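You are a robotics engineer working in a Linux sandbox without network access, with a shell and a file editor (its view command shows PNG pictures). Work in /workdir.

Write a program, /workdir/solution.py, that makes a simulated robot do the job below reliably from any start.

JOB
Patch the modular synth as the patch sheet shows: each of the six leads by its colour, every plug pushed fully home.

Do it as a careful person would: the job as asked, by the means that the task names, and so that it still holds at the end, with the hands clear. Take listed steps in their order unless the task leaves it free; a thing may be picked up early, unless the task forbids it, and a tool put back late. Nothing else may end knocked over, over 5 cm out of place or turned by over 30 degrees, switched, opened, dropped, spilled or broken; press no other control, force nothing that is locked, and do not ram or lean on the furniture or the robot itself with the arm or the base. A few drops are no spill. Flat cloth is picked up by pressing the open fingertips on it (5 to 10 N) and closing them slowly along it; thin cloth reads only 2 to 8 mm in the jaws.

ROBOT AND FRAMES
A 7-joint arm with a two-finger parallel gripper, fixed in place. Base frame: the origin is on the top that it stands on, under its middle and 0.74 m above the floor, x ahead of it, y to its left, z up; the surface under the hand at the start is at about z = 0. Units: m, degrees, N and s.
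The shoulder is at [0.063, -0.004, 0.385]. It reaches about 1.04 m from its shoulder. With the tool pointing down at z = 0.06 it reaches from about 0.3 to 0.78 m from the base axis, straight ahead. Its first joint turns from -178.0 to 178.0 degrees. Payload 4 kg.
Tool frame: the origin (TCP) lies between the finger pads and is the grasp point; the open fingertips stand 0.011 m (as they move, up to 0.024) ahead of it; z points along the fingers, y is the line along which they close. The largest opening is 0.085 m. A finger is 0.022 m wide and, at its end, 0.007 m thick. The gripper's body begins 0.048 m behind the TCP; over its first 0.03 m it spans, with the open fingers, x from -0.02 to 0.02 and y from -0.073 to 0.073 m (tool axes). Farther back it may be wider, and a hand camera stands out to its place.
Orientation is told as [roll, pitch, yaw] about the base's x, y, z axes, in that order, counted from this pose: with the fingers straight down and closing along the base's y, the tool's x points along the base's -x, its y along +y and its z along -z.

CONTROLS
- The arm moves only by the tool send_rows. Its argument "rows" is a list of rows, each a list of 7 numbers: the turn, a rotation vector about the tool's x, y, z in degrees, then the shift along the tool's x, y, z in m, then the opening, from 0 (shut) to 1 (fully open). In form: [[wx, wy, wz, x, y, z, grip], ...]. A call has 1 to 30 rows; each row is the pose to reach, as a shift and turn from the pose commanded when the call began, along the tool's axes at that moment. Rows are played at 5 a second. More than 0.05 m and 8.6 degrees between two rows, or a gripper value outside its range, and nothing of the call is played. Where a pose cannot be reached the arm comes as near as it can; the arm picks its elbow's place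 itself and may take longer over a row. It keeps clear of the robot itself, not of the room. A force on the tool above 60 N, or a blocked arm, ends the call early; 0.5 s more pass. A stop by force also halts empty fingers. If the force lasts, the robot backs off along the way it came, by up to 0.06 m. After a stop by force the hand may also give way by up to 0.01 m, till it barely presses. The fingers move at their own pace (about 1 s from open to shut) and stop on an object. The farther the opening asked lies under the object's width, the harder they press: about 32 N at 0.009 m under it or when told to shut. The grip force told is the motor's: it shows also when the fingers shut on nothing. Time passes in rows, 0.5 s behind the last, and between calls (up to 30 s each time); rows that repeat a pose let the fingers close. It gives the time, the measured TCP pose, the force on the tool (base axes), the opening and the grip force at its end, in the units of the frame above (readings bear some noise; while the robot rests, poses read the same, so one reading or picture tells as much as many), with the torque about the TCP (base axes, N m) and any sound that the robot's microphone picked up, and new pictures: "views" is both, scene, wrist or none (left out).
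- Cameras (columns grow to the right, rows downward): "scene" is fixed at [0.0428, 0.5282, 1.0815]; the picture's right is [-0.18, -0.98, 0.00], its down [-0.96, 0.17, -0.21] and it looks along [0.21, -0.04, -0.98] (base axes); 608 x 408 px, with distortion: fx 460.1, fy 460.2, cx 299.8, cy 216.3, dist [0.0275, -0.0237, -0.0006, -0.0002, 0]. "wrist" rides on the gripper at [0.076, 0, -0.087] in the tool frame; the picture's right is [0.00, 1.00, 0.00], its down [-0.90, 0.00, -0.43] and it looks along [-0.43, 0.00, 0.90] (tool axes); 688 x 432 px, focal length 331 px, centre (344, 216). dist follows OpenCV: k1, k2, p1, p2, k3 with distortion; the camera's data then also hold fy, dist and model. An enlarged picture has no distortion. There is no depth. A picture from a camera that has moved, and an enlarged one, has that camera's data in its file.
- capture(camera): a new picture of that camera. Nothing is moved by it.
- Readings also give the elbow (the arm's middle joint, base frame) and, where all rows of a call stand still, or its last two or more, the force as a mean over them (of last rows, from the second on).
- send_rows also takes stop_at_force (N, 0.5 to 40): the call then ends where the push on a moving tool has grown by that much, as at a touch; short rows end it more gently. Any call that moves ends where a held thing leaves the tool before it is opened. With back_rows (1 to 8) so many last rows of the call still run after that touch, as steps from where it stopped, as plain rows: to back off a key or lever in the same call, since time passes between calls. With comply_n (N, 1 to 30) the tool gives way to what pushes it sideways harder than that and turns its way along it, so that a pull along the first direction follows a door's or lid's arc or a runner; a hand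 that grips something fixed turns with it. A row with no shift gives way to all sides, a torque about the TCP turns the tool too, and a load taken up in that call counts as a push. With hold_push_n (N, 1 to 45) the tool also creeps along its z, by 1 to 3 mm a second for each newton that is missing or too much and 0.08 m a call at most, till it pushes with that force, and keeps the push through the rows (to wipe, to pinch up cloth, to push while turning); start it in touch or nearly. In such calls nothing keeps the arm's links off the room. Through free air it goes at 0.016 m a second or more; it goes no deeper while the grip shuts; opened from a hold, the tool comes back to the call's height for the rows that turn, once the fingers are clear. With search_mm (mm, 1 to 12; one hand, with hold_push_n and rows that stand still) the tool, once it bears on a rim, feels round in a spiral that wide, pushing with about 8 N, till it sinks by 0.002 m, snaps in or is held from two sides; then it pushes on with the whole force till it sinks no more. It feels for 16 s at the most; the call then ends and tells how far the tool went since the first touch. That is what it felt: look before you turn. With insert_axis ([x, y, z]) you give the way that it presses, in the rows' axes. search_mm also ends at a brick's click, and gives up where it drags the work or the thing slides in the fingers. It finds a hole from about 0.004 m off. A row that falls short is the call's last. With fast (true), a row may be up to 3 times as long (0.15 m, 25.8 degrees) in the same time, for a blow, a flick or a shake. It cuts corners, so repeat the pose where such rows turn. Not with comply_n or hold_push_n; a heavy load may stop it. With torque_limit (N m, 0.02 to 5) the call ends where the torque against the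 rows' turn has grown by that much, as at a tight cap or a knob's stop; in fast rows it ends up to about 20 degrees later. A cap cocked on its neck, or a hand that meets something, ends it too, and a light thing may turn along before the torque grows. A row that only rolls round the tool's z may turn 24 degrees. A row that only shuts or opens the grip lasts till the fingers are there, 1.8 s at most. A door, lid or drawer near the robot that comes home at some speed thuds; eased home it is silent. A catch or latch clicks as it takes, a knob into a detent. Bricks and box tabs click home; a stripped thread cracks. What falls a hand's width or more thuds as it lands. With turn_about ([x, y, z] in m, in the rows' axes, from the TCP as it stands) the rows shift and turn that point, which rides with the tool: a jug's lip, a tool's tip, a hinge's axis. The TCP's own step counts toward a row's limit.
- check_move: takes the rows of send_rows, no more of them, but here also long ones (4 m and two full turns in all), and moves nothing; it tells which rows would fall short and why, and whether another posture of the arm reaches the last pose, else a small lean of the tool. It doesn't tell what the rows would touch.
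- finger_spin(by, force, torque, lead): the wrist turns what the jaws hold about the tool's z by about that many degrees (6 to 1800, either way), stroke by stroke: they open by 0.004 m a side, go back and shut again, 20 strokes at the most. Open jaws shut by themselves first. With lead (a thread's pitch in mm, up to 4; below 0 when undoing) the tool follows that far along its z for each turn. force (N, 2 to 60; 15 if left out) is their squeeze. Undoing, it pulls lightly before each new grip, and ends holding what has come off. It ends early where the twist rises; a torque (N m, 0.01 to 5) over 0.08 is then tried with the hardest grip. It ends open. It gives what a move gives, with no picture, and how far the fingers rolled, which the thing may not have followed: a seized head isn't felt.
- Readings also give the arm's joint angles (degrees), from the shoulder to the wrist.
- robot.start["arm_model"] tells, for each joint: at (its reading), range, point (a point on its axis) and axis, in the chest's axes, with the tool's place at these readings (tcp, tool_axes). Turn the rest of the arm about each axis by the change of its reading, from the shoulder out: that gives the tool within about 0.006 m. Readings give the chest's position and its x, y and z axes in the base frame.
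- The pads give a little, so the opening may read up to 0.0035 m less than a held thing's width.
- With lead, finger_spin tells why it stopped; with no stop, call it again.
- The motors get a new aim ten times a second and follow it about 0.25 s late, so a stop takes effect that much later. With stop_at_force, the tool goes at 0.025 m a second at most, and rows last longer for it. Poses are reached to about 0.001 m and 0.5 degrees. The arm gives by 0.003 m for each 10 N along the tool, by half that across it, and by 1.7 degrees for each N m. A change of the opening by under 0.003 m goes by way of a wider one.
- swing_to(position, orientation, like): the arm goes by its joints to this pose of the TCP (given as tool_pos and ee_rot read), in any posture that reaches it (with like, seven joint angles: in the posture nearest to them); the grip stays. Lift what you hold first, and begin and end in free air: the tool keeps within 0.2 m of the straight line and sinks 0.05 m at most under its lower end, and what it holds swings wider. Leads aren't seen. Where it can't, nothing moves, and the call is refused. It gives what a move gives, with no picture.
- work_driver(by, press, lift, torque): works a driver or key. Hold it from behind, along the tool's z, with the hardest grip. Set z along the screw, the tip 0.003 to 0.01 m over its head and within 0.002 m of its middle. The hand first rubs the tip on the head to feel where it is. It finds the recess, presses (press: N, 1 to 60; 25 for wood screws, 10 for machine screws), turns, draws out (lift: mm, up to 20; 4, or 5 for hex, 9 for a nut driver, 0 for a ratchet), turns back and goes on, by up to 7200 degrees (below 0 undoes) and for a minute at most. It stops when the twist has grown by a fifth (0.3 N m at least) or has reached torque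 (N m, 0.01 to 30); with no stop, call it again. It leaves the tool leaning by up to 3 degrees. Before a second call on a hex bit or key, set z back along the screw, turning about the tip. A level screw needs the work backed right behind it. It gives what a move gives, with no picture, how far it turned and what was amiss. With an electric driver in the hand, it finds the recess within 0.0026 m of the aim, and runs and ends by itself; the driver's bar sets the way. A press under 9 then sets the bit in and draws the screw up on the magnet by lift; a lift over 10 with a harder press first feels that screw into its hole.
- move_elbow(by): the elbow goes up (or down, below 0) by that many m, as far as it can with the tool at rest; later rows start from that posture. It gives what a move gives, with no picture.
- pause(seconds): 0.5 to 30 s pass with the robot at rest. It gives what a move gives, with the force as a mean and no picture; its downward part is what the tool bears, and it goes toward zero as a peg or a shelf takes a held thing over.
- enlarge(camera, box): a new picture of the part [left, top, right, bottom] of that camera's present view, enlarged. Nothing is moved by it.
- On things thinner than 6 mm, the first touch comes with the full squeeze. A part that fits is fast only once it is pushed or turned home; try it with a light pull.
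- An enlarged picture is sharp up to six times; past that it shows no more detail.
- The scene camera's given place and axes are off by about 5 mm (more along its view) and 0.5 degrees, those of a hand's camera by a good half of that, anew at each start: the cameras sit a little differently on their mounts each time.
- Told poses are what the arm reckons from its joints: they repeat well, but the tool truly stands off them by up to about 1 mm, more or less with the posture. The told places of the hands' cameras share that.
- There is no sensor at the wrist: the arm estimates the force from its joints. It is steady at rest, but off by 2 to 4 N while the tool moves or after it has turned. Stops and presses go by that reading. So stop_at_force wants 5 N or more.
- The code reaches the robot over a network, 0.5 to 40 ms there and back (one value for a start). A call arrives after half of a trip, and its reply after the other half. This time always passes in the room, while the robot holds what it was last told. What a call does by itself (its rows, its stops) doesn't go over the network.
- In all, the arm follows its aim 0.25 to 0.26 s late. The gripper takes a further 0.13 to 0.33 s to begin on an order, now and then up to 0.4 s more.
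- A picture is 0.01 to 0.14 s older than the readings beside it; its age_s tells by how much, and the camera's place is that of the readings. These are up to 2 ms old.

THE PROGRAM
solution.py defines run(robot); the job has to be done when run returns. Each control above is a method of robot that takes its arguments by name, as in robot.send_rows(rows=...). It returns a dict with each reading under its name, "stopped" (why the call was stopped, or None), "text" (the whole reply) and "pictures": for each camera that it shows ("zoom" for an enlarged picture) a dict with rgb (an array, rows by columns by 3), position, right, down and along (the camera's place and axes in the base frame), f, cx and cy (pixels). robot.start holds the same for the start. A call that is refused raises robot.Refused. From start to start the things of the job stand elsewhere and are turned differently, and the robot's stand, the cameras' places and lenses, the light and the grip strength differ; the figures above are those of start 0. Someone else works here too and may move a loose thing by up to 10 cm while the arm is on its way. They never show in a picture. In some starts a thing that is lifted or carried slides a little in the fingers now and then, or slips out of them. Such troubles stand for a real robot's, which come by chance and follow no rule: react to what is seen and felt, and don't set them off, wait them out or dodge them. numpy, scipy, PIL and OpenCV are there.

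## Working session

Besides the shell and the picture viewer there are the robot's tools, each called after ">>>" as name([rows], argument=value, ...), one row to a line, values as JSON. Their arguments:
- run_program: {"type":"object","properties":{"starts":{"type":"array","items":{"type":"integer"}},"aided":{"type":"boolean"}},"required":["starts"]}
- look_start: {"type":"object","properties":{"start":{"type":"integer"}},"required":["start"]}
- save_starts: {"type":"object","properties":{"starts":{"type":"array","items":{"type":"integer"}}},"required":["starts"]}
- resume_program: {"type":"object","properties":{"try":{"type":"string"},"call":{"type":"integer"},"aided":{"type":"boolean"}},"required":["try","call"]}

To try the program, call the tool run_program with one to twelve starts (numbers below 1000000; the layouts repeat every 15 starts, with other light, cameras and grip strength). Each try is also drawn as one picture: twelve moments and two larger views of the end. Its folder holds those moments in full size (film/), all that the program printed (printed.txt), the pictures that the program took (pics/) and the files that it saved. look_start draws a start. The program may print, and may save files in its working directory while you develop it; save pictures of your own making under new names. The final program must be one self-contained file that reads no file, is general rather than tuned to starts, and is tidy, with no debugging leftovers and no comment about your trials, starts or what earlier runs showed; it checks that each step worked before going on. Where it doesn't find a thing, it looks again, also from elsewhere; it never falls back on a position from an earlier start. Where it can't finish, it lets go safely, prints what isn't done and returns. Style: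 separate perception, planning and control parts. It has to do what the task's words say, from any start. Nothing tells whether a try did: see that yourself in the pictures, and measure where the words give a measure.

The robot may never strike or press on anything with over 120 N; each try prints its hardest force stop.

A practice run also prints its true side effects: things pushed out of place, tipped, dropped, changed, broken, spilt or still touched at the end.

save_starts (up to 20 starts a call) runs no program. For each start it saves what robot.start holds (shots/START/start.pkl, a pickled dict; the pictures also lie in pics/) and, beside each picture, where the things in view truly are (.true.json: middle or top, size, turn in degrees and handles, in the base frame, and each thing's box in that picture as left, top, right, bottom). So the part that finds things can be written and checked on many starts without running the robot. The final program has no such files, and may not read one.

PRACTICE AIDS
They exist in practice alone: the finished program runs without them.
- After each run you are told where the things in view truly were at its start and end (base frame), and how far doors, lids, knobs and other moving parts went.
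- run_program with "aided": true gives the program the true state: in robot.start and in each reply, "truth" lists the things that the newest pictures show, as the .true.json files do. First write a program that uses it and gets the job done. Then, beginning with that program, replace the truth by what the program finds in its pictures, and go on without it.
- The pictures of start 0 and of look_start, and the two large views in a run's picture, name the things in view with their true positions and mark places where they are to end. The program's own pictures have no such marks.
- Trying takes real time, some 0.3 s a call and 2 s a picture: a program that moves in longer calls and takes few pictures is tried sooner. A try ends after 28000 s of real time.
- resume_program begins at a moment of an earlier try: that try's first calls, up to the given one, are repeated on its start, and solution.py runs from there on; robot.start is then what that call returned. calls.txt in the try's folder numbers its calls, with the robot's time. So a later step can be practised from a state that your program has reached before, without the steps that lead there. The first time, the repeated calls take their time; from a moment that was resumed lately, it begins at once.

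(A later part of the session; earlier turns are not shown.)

```bash
cd /workdir && cat src/c_colour.py src/d_plug.py
```

```text
def colour_map(view, colour):
    """How strongly each pixel shows a lead's colour, from 0 to 1."""
    rgb = cv2.GaussianBlur(view.rgb, (0, 0), 0.7)
    hue, saturation, value = cv2.split(cv2.cvtColor(rgb, cv2.COLOR_RGB2HSV))
    burnt = np.clip((rgb[..., 0] - 0.95) / 0.04, 0, 1) * (hue < 70)  # a clipped red channel raises warm hues
    off = (hue * (1 - 0.17 * burnt) - HUES[colour] + 180) % 360 - 180
    others = (np.array([h for name, h in HUES.items() if name != colour]) - HUES[colour]) % 360
    leeway = np.where(off > 0, min(others.min(), 70), min(360 - others.max(), 70)) * 0.5
    return (saturation * value / (value + 0.06) * np.exp(-np.abs(off / leeway) ** 3)).astype(np.float32)


def colour_dots(view, colour):
    """The pixels at the middles of the compact patches of a colour."""
    strength = colour_map(view, colour) * view.visible
    strength = cv2.morphologyEx(strength, cv2.MORPH_OPEN, cv2.getStructuringElement(cv2.MORPH_ELLIPSE, (5, 5)))
    strength = cv2.morphologyEx(strength, cv2.MORPH_TOPHAT, np.ones((25, 25)))
    patches = (strength > 0.15) & (strength > 0.6 * cv2.dilate(strength, np.ones((15, 15))))
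    _, _, stats, middles = cv2.connectedComponentsWithStats(patches.astype(np.uint8))
    width, height, area = stats[1:, 2:].T
    return middles[1:][(area > 20) & (area < 600) & (area > 0.35 * np.maximum(width, height) ** 2)]


def crossings(first, first_pixels, second, second_pixels, within):
    """The points where lines of sight of two views pass within a distance of each other."""
    a, b = first.ray(first_pixels)[:, None], second.ray(second_pixels)[None]
    base = second.camera.p - first.camera.p
    cosine = (a * b).sum(-1)
    on_a = first.camera.p + a * ((a @ base - cosine * (b @ base)) / (1 - cosine ** 2))[..., None]
    on_b = second.camera.p + b * ((cosine * (a @ base) - b @ base) / (1 - cosine ** 2))[..., None]
    ahead = ((on_a - first.camera.p) * a).sum(-1) > 0.1
    return ((on_a + on_b) / 2)[ahead & (distance(on_a, on_b) < within)]


def dot_rows(dots):
    """Level rows that hold one dot of each colour; `dots` lists the points of each colour."""
    rows = {}
    for one, other in itertools.combinations(dots, 2):
        for a, b in itertools.product(one, other):
            if not 0.1 < distance(a, b) < 0.5 or abs(a[2] - b[2]) > 0.06 * distance(a, b):
                continue
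            gaps = [segment_gap(points, a, b) for points in dots]
            if max(gap.min() for gap in gaps) < 6 * MM:
                picks = tuple(int(np.argmin(gap)) for gap in gaps)
                rows[picks] = np.array([points[k] for points, k in zip(dots, picks)])
    return list(rows.values())


@dataclass
class Sheet:
    """The patch sheet: its frame (like the synth's), its jack pitch, and each colour's two jacks."""
    frame: Pose
    pitch: float
    patch: dict


def read_sheet(first, second):
    """Reads the patch sheet from two views, by the coloured dots on its two rows of jacks; else None."""
    dots = [crossings(first, colour_dots(first, c), second, colour_dots(second, c), 9 * MM) for c in HUES]
    dots = [points[(points[:, 2] > 0.03) & (points[:, 2] < 0.35)] for points in dots]
    if min(map(len, dots)) < 2:
        return None
    for lower, upper in itertools.permutations(dot_rows(dots), 2):
        if 0.02 < upper[:, 2].mean() - lower[:, 2].mean() < 0.09:
            sheet = sheet_from_rows(lower, upper, (first, second))
            if sheet:
                return sheet
    return None


def sheet_from_rows(lower, upper, views):
    """Lays the jack grid over two rows of dots; the outputs' dark band tells where its columns begin."""
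    along = np.linalg.svd(np.vstack([lower - lower.mean(0), upper - upper.mean(0)]))[2][0]
    rise = upper.mean(0) - lower.mean(0)
    rise -= along * (rise @ along)
    along = along * np.sign(np.cross(along, rise) @ (views[0].camera.p - lower[0]))
    axes = np.column_stack([along, unit(rise), np.cross(along, unit(rise))])
    places = (np.vstack([lower, upper]) - lower.mean(0)) @ along
    for span in range(len(HUES) - 1, COLUMNS):
        pitch = np.ptp(places) / span
        steps = (places - places.min()) / pitch
        if np.abs(steps - steps.round()).max() < 0.2:
            break
    else:
        return None
    best = (0.0, None, None)
    for first_column in range(COLUMNS - span):
        frame = Pose(lower.mean(0) + along * (places.min() - first_column * pitch), axes)
        probes = frame.to_base([[[column * pitch, v * pitch, 0] for column in range(COLUMNS)] for v in (-0.35, -0.85)])
        shades = [view.sample(view.rgb, probes).mean(-1) for view in views]
        contrast = np.max([1 - band / (paper + 0.01) for band, paper in shades], axis=0).min()
        best = max(best, (contrast, frame, first_column), key=lambda option: option[0])
    contrast, frame, first_column = best
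    columns = (steps.round().astype(int) + (first_column or 0)).reshape(2, -1).tolist()
    if contrast < 0.15 or min(len(set(row)) for row in columns) < len(HUES):
        return None
    return Sheet(frame, pitch, {c: ((OUTPUTS, out), (INPUTS, into)) for c, out, into in zip(HUES, *columns)})


def outline_part(part, along, radius, angle=0.0, forward=0.0):
    """Mirrored pairs of points on a plug's outline, given in mm and degrees.

    The angle goes round the axis from the side to the front; `forward` is the share of the outward direction
    that lies along the axis.
    """
    part, along, radius, angle, forward = np.broadcast_arrays(part, np.atleast_1d(along), radius, angle, forward)
    return np.vstack([np.column_stack([part + (part == 0) * mirrored, along * MM, radius * MM,
                                       np.abs(180 * mirrored - angle) * DEG if mirrored else angle * DEG, forward])
                      for mirrored in (0, 1)])


# Parts: 0 and 1 the body's sides, 2 its face, 3 its shoulders, 4 the sleeve, 5 the sleeve's end, 6 the pin.
COLOURED_OUTLINE = np.vstack([
    outline_part(0, [-2.5, -7, -11.5, -16, -20.5], 5.5), outline_part(2, -0.1, 5.4, [45, 62], 1.0),
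    outline_part(3, -23.3, 4.6, -15, -0.7), outline_part(4, [-28, -31], [3.15, 2.8])])
WHOLE_OUTLINE = np.vstack([
    COLOURED_OUTLINE, outline_part(2, -0.1, 5.4, 30, 1.0), outline_part(5, [-31.8, -33.4], [2.7, 1.8]),
    outline_part(5, -32.2, 2.65, [-32, 70], -1.0), outline_part(6, [6, 11], 1.7), outline_part(6, 13.3, 1.2, 0, 0.5),
    outline_part(6, 14, 0.5, 80, 1.0)])
HELD_OUTLINE = np.vstack([
    outline_part(2, -0.3, 5.2, [25, 38, 50, 62, 72], 1.0), outline_part(3, [-22.9, -23.6], [5.0, 4.3], -12, -0.7),
    outline_part(3, -24.3, 3.6, [45, 75], -1.0), outline_part(4, [-27, -29, -31], [3.25, 3.05, 2.8]),
    outline_part(5, -32.2, 2.65, [20, 45, 75], -1.0), outline_part(6, [4, 7.5, 11], 1.7),
    outline_part(6, [12.9, 13.4, 13.75, 13.95], [1.55, 1.2, 0.75, 0.25], 0, [0.35, 0.65, 0.85, 1.0])])


def outline_points(table, faces, axes, eye):
    """Where the outline points of plugs lie as seen from `eye`, and the directions across and along the outline."""
    _, along, radius, angle, forward = table.T
    sight = unit(faces - eye)
    side = unit(np.cross(axes, sight))
    front = np.cross(side, axes) * -np.sign((sight * axes).sum(-1, keepdims=True))
    offsets = np.column_stack([along, radius * np.cos(angle), radius * np.sin(angle)]) @ np.stack([axes, side, front], 1)
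    sideways = np.sqrt(1 - forward ** 2) * np.sign(np.cos(angle))
    flat = np.stack([side, np.cross(sight, side)], 1)
    return faces[:, None] + offsets, np.column_stack([sideways, forward]) @ flat, np.column_stack([-forward, sideways]) @ flat


def varied(plug, amounts, shifts=np.eye(3) * 3 * MM, turns=np.eye(3) * 12 * DEG):
    """Faces and axes of a plug that is shifted and turned about its middle; each row of amounts weighs the ways."""
    axes = turn(amounts[:, len(shifts):] @ turns) @ plug.axis
    return plug.middle + amounts[:, :len(shifts)] @ shifts + axes * BODY_LENGTH / 2, axes


class PlugFinder:
    """Finds the plugs of one colour by laying a plug's outline over the edges in several views."""

    WEIGHTS = np.array([0.27, 0.27, 0.2, 0.1, 0.16])
    HELD_WEIGHTS = np.array([0.0, 0.0, 0.8, 0.0, 0.2])

    def __init__(self, views, colour):
        self.views = views
        self.maps = [np.dstack([colour_map(view, colour), view.visible]) for view in views]
        self.shades = [np.dstack([cv2.GaussianBlur(np.sqrt(view.rgb), (0, 0), 0.8), view.visible]) for view in views]
        self.random = np.random.default_rng(0)

    def colour_drop(self, faces, axes, reach, part_weights=WEIGHTS):
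        """For each plug pose, the colour's drop across its outline: a geometric mean over parts and views."""
        parts = (COLOURED_OUTLINE[:, :1] == np.arange(len(part_weights))).astype(np.float32)
        total, count = 0.0, 0.0
        for view, strength in zip(self.views, self.maps):
            points, outward, _ = outline_points(COLOURED_OUTLINE, faces, axes, view.camera.p)
            inside, outside = (view.sample(strength, points + way * reach * outward) for way in (-1, 1))
            seen = inside[..., 1] * outside[..., 1]
            drop = (np.clip(inside[..., 0] - outside[..., 0], -0.1, 0.4) * seen) @ parts / (seen @ parts + 1e-3)
            broadside = np.linalg.norm(np.cross(axes, unit(faces - view.camera.p)), axis=1, keepdims=True)
            weights = part_weights * (seen @ parts) / parts.sum(0)
            total = total + (weights * np.log(np.maximum(drop, 0) * np.minimum(broadside / 0.7, 1) + 0.02)).sum(1)
            count = count + weights.sum(1)
        needed = 0.8 * min(len(self.views), 2)
        return np.exp((total + np.maximum(needed - count, 0) * np.log(0.02)) / np.maximum(count, needed)) - 0.02

    def edge_share(self, faces, axes, reach, table=WHOLE_OUTLINE):
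        """For each plug pose, the share of its outline along which the pictures have an edge."""
        total, count = 0.0, 0.0
        for view, shades in zip(self.views, self.shades):
            points, *directions = outline_points(table, faces, axes, view.camera.p)
            step = max(reach, distance(faces[0], view.camera.p) / view.focal[0])
            a, b, c, d = (view.sample(shades, points + way * step * direction) for direction in directions for way in (-1, 1))
            across, along, seen = distance(a[..., :3], b[..., :3]), distance(c[..., :3], d[..., :3]), a[..., 3] * b[..., 3]
            total = total + (np.maximum(across - along, 0) / (across + along + 0.04) * seen).mean(1)
            count = count + seen.mean(1)
        return total / np.maximum(count, 0.8 * min(len(self.views), 2))

    def likeness(self, faces, axes, reach):
        return self.edge_share(faces, axes, reach) * (np.maximum(self.colour_drop(faces, axes, 1.2 * MM), 0) / 0.4) ** 0.4

    def climb(self, rate, mean, spread, reaches):
        """Improves a vector of amounts by sampling; `rate` takes an array of such vectors and a reach."""
        spread = np.eye(len(mean)) * spread ** 2
        for reach in reaches:
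            trials = self.random.multivariate_normal(mean, spread, 160)
            best = trials[np.argsort(-rate(trials, reach))[:20]]
            spread = 0.25 * spread + 0.75 * (best - mean).T @ (best - mean) / len(best)
            mean = best.mean(0)
        return mean

    def fit(self, guess, measure, spread, reaches):
        amounts = self.climb(lambda trials, reach: measure(*varied(guess, trials), reach), np.zeros(6), spread, reaches)
        faces, axes = varied(guess, amounts[None])
        return Plug(faces[0], axes[0], float(measure(faces, axes, reaches[-1])[0]))

    def refine(self, guess):
        """The best fit to the colour near a guess."""
        return self.fit(guess, self.colour_drop, 0.8, np.linspace(2.2, 0.9, 9) * MM)

    def polish(self, plug):
        """Fits a refined plug to the very edges."""
        return self.fit(plug, self.likeness, 0.45, np.maximum(np.linspace(0.8, 0.0, 14), 0.25) * MM)

    def in_hand(self, held, tool):
        """The plug in the tool frame, after it has slid and turned between the pads from the pose `held`.

        One view hardly shows its distance, so its axis is taken to pass the same spot of the pads still.
        """
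        reach = (held.face - PAD_SPOT) @ held.axis
        pivot = held.point(-reach) * [1, 0, 1]
        units, spread = np.array([MM, MM, DEG, DEG]), np.array([6, 1, 8, 10])
        usual = np.array([reach, 0, 0, np.arctan2(held.axis[0], held.axis[2])]) / units

        def plugs(trials):
            ahead, aside, yaw, pitch = (trials * units).T
            axes = heading(pitch, yaw)[:, [1, 2, 0]]
            return pivot + ahead[:, None] * axes + np.outer(aside, JAW_AXIS), axes

        def rate(trials, reach):
            faces, axes = plugs(trials)
            faces, axes = tool.to_base(faces), axes @ tool.R.T
            colour = np.maximum(self.colour_drop(faces, axes, 0.8 * MM, self.HELD_WEIGHTS), 0) + 0.01
            oddness = (((trials - usual) / spread) ** 2).sum(1)
            return self.edge_share(faces, axes, reach, HELD_OUTLINE) * (colour / 0.4) ** 0.25 - 0.004 * oddness

        def sweep(middle, spans, steps, reach, keep=1):
            ranges = [np.arange(-span, span + step / 2, step) for span, step in zip(spans, steps)]
            trials = middle + np.stack(np.meshgrid(*ranges), -1).reshape(-1, 4)
            return trials[np.argsort(-rate(trials, reach))[:keep]]

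        ends = []
        for start in sweep(usual, (14, 2, 18, 0), (0.7, 0.5, 1.5, 1), 0.45 * MM, 4):
            start = sweep(start + [0, 0, 0, 5], (5, 0, 0, 27), (0.25, 1, 1, 1), 0.3 * MM)[0]
            start = sweep(start, (0, 1.6, 5, 0), (1, 0.2, 0.5, 1), 0.3 * MM)[0]
            start = sweep(start, (5, 0, 0, 20), (0.25, 1, 1, 1), 0.25 * MM)[0]
            ends.append(self.climb(rate, start, np.array([0.2, 0.2, 0.5, 1]), [0.2 * MM] * 5))
        scores = rate(np.array(ends), 0.2 * MM)
        faces, axes = plugs(ends[np.argmax(scores)][None])
        return Plug(faces[0], axes[0], float(scores.max()))

    def lumps(self, centre, half, heights, is_free):
        """Free points where all views that see them show a lump of the colour as thick as a plug, the best first."""
        step, layers, grids = 2 * MM, [], []
        for z in heights:
            grids.append(plane_grid(Pose(np.r_[centre[:2], z], np.eye(3)), (-half, half), (-half, half), step))
            tops = np.array([view.sample(strength, grids[-1]) for view, strength in zip(self.views, self.maps)])
            thick = [cv2.morphologyEx(top[..., 0].copy(), cv2.MORPH_OPEN, np.ones((3, 3))) for top in tops]
            lumpy, seen = np.array([detail_of(top, 1.5, 4.0) for top in thick]), tops[..., 1] > 0.5
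            layers.append(np.where(seen, lumpy, 1.0).min(0) * (seen.sum(0) >= min(len(self.views), 2)))
        layers, grids = np.array(layers), np.array(grids)
        peaks = (layers > 0.02) & (layers == [cv2.dilate(layer, np.ones((5, 5))) for layer in layers])
        points = grids[peaks][np.argsort(-layers[peaks])]
        found = []
        for point in points[is_free(points)]:
            if len(found) < 30 and (not found or distance(found, point).min() > 7 * MM):
                found.append(point)
        return found

    def search(self, centre, half, top, is_free):
        """The plugs in a square round `centre`, the clearest first; `is_free` tells at which points one can be."""
        guesses = []
        for point in self.lumps(centre, half, np.arange(6 * MM, top, 4 * MM), is_free):
            for dips in ((-10, 15), (-30, 90)):
                axes = heading(self.random.uniform(0, 2 * np.pi, 400), -self.random.uniform(*dips, 400) * DEG)
                faces = point + self.random.uniform(4, 19, (400, 1)) * MM * axes + self.random.normal(0, 1.2 * MM, (400, 3))
                scores = self.colour_drop(faces, axes, 2.6 * MM)
                guesses.append(Plug(faces[np.argmax(scores)], axes[np.argmax(scores)], scores.max()))
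        fits = [self.refine(guess) for guess in clearest(guesses)[:12]]
        fits += [self.refine(Plug(fit.point(-BODY_LENGTH), -fit.axis)) for fit in clearest(fits)[:4]]
        fits = [self.polish(fit) for fit in clearest(fits)[:8]]
        plugs = []
        for fit in clearest(fits):
            if is_free(fit.point(np.array([-4, -12, -20]) * MM)).all() and all(
                    distance(fit.middle, plug.middle) > 15 * MM for plug in plugs):
                plugs.append(fit)
        return plugs


def clearest(plugs):
    return sorted(plugs, key=lambda plug: -plug.score)
```

```bash
cd /workdir && cat src/r_ctl.py src/t_job.py
```

```text
# ----------------------------------------------------------------------------------------------------
# Control
# ----------------------------------------------------------------------------------------------------

class Arm:
    """Moves the robot in the base frame and takes its pictures."""

    ROW_TIME, MOST_ROWS, TURN_SPEED = 0.2, 30, 40 * DEG

    def __init__(self, robot):
        self.robot = robot
        self.reading = robot.start
        self.aim = self.pose
        self.opening = min(self.width, FULL_OPENING)
        self.mount = np.zeros(6)
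        self.lens = View(robot.start["pictures"]["wrist"])
        self.camera = Pose(self.pose.to_local(self.lens.told.p), self.pose.R.T @ self.lens.told.R)

    @property
    def pose(self):
        axes = Rotation.from_euler("xyz", self.reading["ee_rot"], degrees=True).as_matrix() @ TOOL_DOWN
        return Pose(np.array(self.reading["tool_pos"], float), axes)

    @property
    def posture(self):
        return np.radians(self.reading["joint angles"])

    @property
    def width(self):
        return self.reading["gripper_width"]

    def _send(self, poses, **options):
        rows = [[*np.degrees(rotvec_of(self.aim.R.T @ pose.R)), *self.aim.to_local(pose.p), self.opening / FULL_OPENING]
                for pose in poses]
        self.reading = self.robot.send_rows(rows=np.array(rows).tolist(), **options)
        self.aim = self.pose if self.reading["stopped"] else poses[-1]
        return not self.reading["stopped"]

    def move(self, waypoints, speed=0.2, opening=None, blend=2, **options):
        """Goes through the poses in straight lines, easing in and out.  Tells whether it got there."""
        if opening is not None:
            self.opening = opening
        poses = path_rows([self.aim] + list(waypoints), speed * self.ROW_TIME, self.TURN_SPEED * self.ROW_TIME, blend)
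        calls = -(-len(poses) // self.MOST_ROWS)
        size = -(-len(poses) // calls)
        for k in range(0, len(poses), size):
            if not self._send(poses[k:k + size], **options):
                return False
        return True

    def set_opening(self, opening):
        self.opening = opening
        self._send([self.aim])

    def swing(self, pose, posture):
        angles = Rotation.from_matrix(pose.R @ TOOL_DOWN).as_euler("xyz", degrees=True)
        try:
            self.reading = self.robot.swing_to(position=pose.p.tolist(), orientation=angles.tolist(),
                                               like=np.degrees(posture).tolist())
        except self.robot.Refused:
            return False
        self.aim = self.pose if self.reading["stopped"] else pose
        return not self.reading["stopped"]

    def overview(self):
        return View(self.robot.capture(camera="scene")["pictures"]["scene"])

    def settle(self):
        self.reading = self.robot.pause(seconds=0.5)

    def look(self):
        self.settle()
        return self._wrist_view(self.robot.capture(camera="wrist")["pictures"]["wrist"])

    def look_closely(self, point, half):
        """An enlarged view that shows `half` to each side of a point."""
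        self.settle()
        pixel, depth = self.lens.project(self.lens.told.to_base(self.camera.to_local(self.pose.to_local(point)))), \
            distance(point, self.pose.to_base(self.camera.p))
        size = np.array(self.lens.visible.shape[::-1])
        reach = min(half * self.lens.focal[0] / depth, size.min() / 2)
        pixel = np.clip(pixel, reach, size - reach)
        box = np.r_[pixel - reach, pixel + reach].round().astype(int).tolist()
        return self._wrist_view(self.robot.enlarge(camera="wrist", box=box)["pictures"]["zoom"])

    def press_down(self, force, search):
        """Feels for a hole under the held pin and pushes into it.  Tells whether something snapped in."""
        self._send([self.aim] * 10, hold_push_n=force, search_mm=search / MM, insert_axis=(-UP @ self.aim.R).tolist())
        self.aim = self.pose
        return "snap" in self.reading["text"].partition("heard:")[2].partition("\n")[0]

    def _wrist_view(self, picture):
        view = View(picture, self.mount)
        view.mask_fingers(self.pose, self.width)
        return view


# ----------------------------------------------------------------------------------------------------
# The job
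# ----------------------------------------------------------------------------------------------------

class Patcher:
    """Does the job step by step, and keeps what is known about the scene."""

    MOST_TRIES = 8
    CLEAR_SYNTH, CLEAR_PLUG = 0.53, 0.22  # the least scores that count as a sighting

    def __init__(self, robot):
        self.robot = robot
        self.arm = Arm(robot)
        self.kinematics = Kinematics(robot.start)
        self.room = Room(self.kinematics)
        self.synth = None
        self.patch = {}  # the two jacks of each colour
        self.first_seen = {}  # a plug of each colour as it lay at first
        self.sighted = {}  # loose plugs of each colour that were seen and not touched since
        self.expected = {}  # where a loose plug of each colour should be
        self.seated = set()  # the jacks that hold their plug

    # Getting about and looking

    def go_to(self, posture):
        route = plan_swing(self.room.with_loops(), self.arm.posture, posture, self.arm.opening)
        return bool(route) and all(self.arm.swing(self.kinematics.pose_at(q), q) for q in route)

    def move(self, waypoints, **options):
        if not self.arm.move(waypoints, **options):
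            raise Setback(f"a move was stopped ({self.arm.reading['stopped']})")

    def rise(self, back=0.0):
        """Draws the hand back along its fingers, and then up over the leads."""
        clear = backed_off(self.arm.aim, back)
        high = clear.shifted(max(Room.CRUISE_HEIGHT - clear.p[2], 0) * UP)
        self.arm.move([self.kinematics.uncramped(pose, pose.p) for pose in (clear, high)], speed=0.12)

    def views_of(self, target, lines, half=None, lengthwise=None):
        """Pictures of a point from about the given vectors, as far as the arm can take them."""
        arm, views = self.arm, []
        for line in lines:
            taken = [view.camera.p - target for view in views]
            posture = plan_view(self.room.with_loops(), arm.posture, arm.camera, target, line, arm.opening, taken, lengthwise)
            if posture is not None and self.go_to(posture):
                views.append(arm.look_closely(target, half) if half else arm.look())
        return views

    # The survey

    def survey(self):
        self.move([self.arm.aim.shifted(max(Room.UNSURVEYED_HEIGHT + 0.05 - self.arm.aim.p[2], 0) * UP)], opening=PICK_OPENING)
        rough = self.find_synth()
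        self.room.add_synth(rough)
        sheet = self.find_sheet(rough)
        self.room.add_sheet(sheet)
        self.room.floor = Room.CLUTTER_HEIGHT
        self.synth, self.arm.mount = self.measure_synth(rough)
        self.room.add_synth(self.synth)
        self.patch = sheet.patch
        self.find_leads()

    def find_synth(self):
        """The synth's rough frame, from the first pictures or else from looks all over the table."""
        views = [View(picture) for picture in self.robot.start["pictures"].values()]
        for azimuth in np.array([0, 45, -45, 90, -90, 0]) * DEG:
            for view in views:
                rough, score = spot_synth(view)
                if score > self.CLEAR_SYNTH:
                    return rough
            views = self.views_of(0.4 * heading(azimuth), [0.55 * UP]) + [self.arm.overview()]
        raise Setback("the synth was not found")

    def find_sheet(self, synth):
        """Reads the patch sheet; it is sought behind the synth, and then farther to the sides."""
        views = []
        for target in [(0.03, 0.31), (0.1, 0.25), (-0.05, 0.38), (0.35, 0.3), (-0.35, 0.3)]:
            lines = np.array([(-0.11, -0.22, 0.42), (0.11, -0.22, 0.42)]) @ synth.R.T
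            for view in self.views_of(synth.to_base([*target, 0.06]), lines, lengthwise=synth.R[:, 0]):
                for other in views:
                    sheet = read_sheet(other, view) if distance(other.camera.p, view.camera.p) > 0.1 else None
                    if sheet:
                        return sheet
                views.append(view)
        raise Setback("the patch sheet could not be read")

    def measure_synth(self, rough):
        """The synth's exact frame, and the correction of the hand camera's mount."""
        views = []
        for lines in [(0, 0, 1), (0, 0.7, 1), (-0.7, 0, 1)], [(0.5, 0.5, 1), (-0.5, 0.5, 1)], [(0.6, 0, 1), (0, -0.4, 1)]:
            middle = rough.to_base(np.mean([jack_place(jack) for jack in JACKS], axis=0))
            views += self.views_of(middle, 0.25 * unit(lines) @ rough.R.T)
            rough, _ = max([(rough, self.CLEAR_SYNTH), *map(spot_synth, views[-3:])], key=lambda found: found[1])
            fit = fit_synth(views, rough)
            if fit:
                return fit
        raise Setback("the synth's jacks could not be measured")

    def find_leads(self):
        centre = self.synth.to_base([-0.2, 0.17, TRAY_HEIGHT - PANEL_HEIGHT])
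        views = self.views_of(centre, 0.3 * unit([(0.25, 0, 1), (-0.25, 0, 1)]) @ self.synth.R.T)
        for colour in HUES:
            self.sighted[colour] = self.plugs_in(views, colour, centre, 0.2, 24 * MM)
            self.expected[colour] = centre

    # Finding a loose plug

    def plugs_in(self, views, colour, centre, half, top=0.11):
        """The loose plugs of a colour that show well in a square round `centre`, the clearest first."""
        if len(views) < 2:
            return []
        room = self.room.with_floor(0.0)
        plugs = PlugFinder(views, colour).search(centre, half, top, lambda points: room.gap(points) > 0)
        return [plug for plug in plugs if plug.score > self.CLEAR_PLUG]

    def locate(self, colour):
        """Loose plugs of a colour; they are sought where they should be, and then ever farther away."""
        expected = self.expected[colour]
        tiles = self.synth.to_base([(u, v, -0.03) for u in (-0.36, -0.14, 0.08, 0.3) for v in (-0.05, 0.17)])
        tiles = sorted(tiles, key=lambda tile: distance(tile, expected))
        for centre, half, lines in [(expected, 0.11, [(0.3, 0.3, 1), (-0.3, 0.3, 1)])] + [
                (tile, 0.14, [(0, 0.4, 1), (0, -0.15, 1)]) for tile in tiles]:
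            plugs = self.plugs_in(self.views_of(centre, 0.25 * unit(lines) @ self.synth.R.T, half), colour, centre, half)
            if plugs:
                return plugs
        raise Setback(f"no loose {colour} plug was found")

    def look_at_plug(self, colour, plug, grasp):
        """The plug as it lies now, from close by."""
        views = []
        for lookout in grasp.lookouts:
            self.move([lookout], opening=grasp.opening)
            views.append(self.arm.look_closely(plug.middle, 50 * MM))
        plugs = self.plugs_in(views, colour, plug.middle, 40 * MM)
        if not plugs:
            raise Setback(f"the {colour} plug is not where it was")
        return plugs[0]

    def look_at_grip(self, colour, held):
        """The plug in the tool frame as the jaws now hold it."""
        arm = self.arm
        if 9 * MM < arm.width < 12.5 * MM:
            view = arm.look_closely(arm.pose.to_base(held.middle), 35 * MM)
            held = PlugFinder([view], colour).in_hand(held, arm.pose)
            if held.score > 0.8 * self.CLEAR_PLUG:
                return held, view
        raise Setback(f"the jaws do not hold the {colour} plug well")

    # Handling a plug

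    def pick(self, colour, plug, plan, delivery):
        """Grips the plug and lifts it a little.  Returns it in the tool frame, and the lean for the delivery."""
        arm = self.arm
        if not self.go_to(plan.posture):
            raise Setback(f"the arm found no way to the {colour} plug")
        plug = self.look_at_plug(colour, plug, plan.grasp)
        plan = plan_transfer(self.room, arm.posture, plug, delivery, swing=False)
        if plan is None:
            self.sighted[colour] = [plug]
            raise Setback(f"the {colour} plug needs another posture")
        grasp = plan.grasp
        self.first_seen.setdefault(colour, plug)
        self.move([grasp.over], speed=0.12, opening=grasp.opening)
        arm.move([grasp.pose.shifted(-0.7 * MM * UP)], speed=0.025, stop_at_force=12)
        held = grasp.held.carried_by(grasp.pose).seen_from(arm.pose)
        arm.set_opening(0.0)
        self.move([grasp.over], speed=0.1)
        held, _ = self.look_at_grip(colour, held)
        lean = plan_lean(self.room, arm.posture, held, delivery)
        if lean is None:
            raise Setback(f"the {colour} plug sits badly in the jaws")
        return held, lean

    def enter(self, colour, held, delivery, lean):
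        """Sets the pin into the jack's mouth.  Where it lands on the panel instead, a picture tells how far off."""
        arm, place, height = self.arm, delivery.place, delivery.place[2]
        held, view = self.look_at_grip(colour, held)
        mouth = find_jack(view, self.synth, delivery.jack, 6 * MM)
        mouth, bias = place if mouth is None else mouth, np.zeros(3)
        for _ in range(5):
            over = carrying(held, place + bias + (PIN_LENGTH + 3 * MM) * UP, lean).shifted(arm.aim.p - arm.pose.p)
            self.move([over], speed=0.05)
            if arm.move([over.shifted(-8 * MM * UP)], speed=0.008, stop_at_force=7):
                return held
            held, view = self.look_at_grip(colour, held)
            ball = arm.pose.to_base(held.point(PIN_LENGTH - PIN_RADIUS))
            miss = (view.sight_to_level(ball, height + PIN_RADIUS) - mouth) * [1, 1, 0]
            L('   miss', _mm(miss @ self.synth.R), 'ball', _mm((ball - place) @ self.synth.R), 'mouth', _mm((mouth - place) @ self.synth.R))
            if np.linalg.norm(miss) < 1.2 * MM:
                return held
            bias = (ball - place) * [1, 1, 0] - miss
            self.move([arm.aim.shifted(5 * MM * UP)], speed=0.05)
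        raise Setback(f"the {colour} plug did not find its jack")

    def insert(self, colour, held, delivery, lean):
        arm = self.arm
        for _ in range(3):
            held = self.enter(colour, held, delivery, lean)
            snapped = arm.press_down(15, 2 * MM)
            proud = held.carried_by(arm.pose).face[2] - delivery.place[2]
            if snapped:
                self.seated.add(delivery.jack)
                self.room.add_plug(delivery.jack, Plug(delivery.place, -UP))
                arm.set_opening(RELEASE_OPENING)
                self.rise(55 * MM)
                return proud
            self.move([arm.aim.shifted((delivery.HOVER + 3 * MM - proud) * UP)], speed=0.04)
        raise Setback(f"the {colour} plug did not go in")

    def set_down(self):
        arm = self.arm
        arm.move([arm.aim.shifted(-4 * MM * UP)], speed=0.025, stop_at_force=10)
        arm.set_opening(RELEASE_OPENING)
        self.rise()

    def move_plug(self, colour, jack, anchor):
        """Takes a loose plug of the lead to the jack, or else lays it down where that can be done next."""
        plugs = self.sighted.pop(colour, None) or self.locate(colour)
        insertion = Insertion(self.synth, jack, anchor)
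        if anchor is None and colour in self.first_seen:
            resting = self.first_seen[colour]
        else:
            resting = Plug(insertion.landing + BODY_RADIUS * UP, self.synth.R @ heading(250 * DEG))
        for delivery in insertion, Placement(self.synth, resting, anchor):
            plans = [(plan_transfer(self.room, self.arm.posture, plug, delivery), plug) for plug in plugs[:2 - (anchor is not None)]]
            plans = [(plan, plug) for plan, plug in plans if plan]
            if plans:
                break
        else:
            raise Setback(f"no {colour} plug can be picked up")
        plan, plug = min(plans, key=lambda option: option[0].cost)
        self.expected[colour] = plug.middle
        held, lean = self.pick(colour, plug, plan, delivery)
        self.move(delivery.route(self.kinematics, held, self.arm.aim, lean), speed=0.14, blend=4)
        if delivery is insertion:
            self.expected[colour] = delivery.place
            self.insert(colour, held, delivery, lean)
            self.expected[colour] = delivery.landing + 60 * MM * self.synth.R[:, 0]
        else:
            self.expected[colour] = delivery.place
            self.set_down()

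    def patch_lead(self, colour):
        jacks = jack_order(self.patch[colour])
        for _ in range(self.MOST_TRIES):
            free = [jack for jack in jacks if jack not in self.seated]
            anchors = [self.synth.to_base(jack_place(jack)) for jack in jacks if jack in self.seated]
            if not free:
                return
            try:
                self.move_plug(colour, free[0], anchors[0] if anchors else None)
            except Setback as setback:
                print("Setback:", setback)
                self.arm.set_opening(PICK_OPENING)
                self.rise()
```

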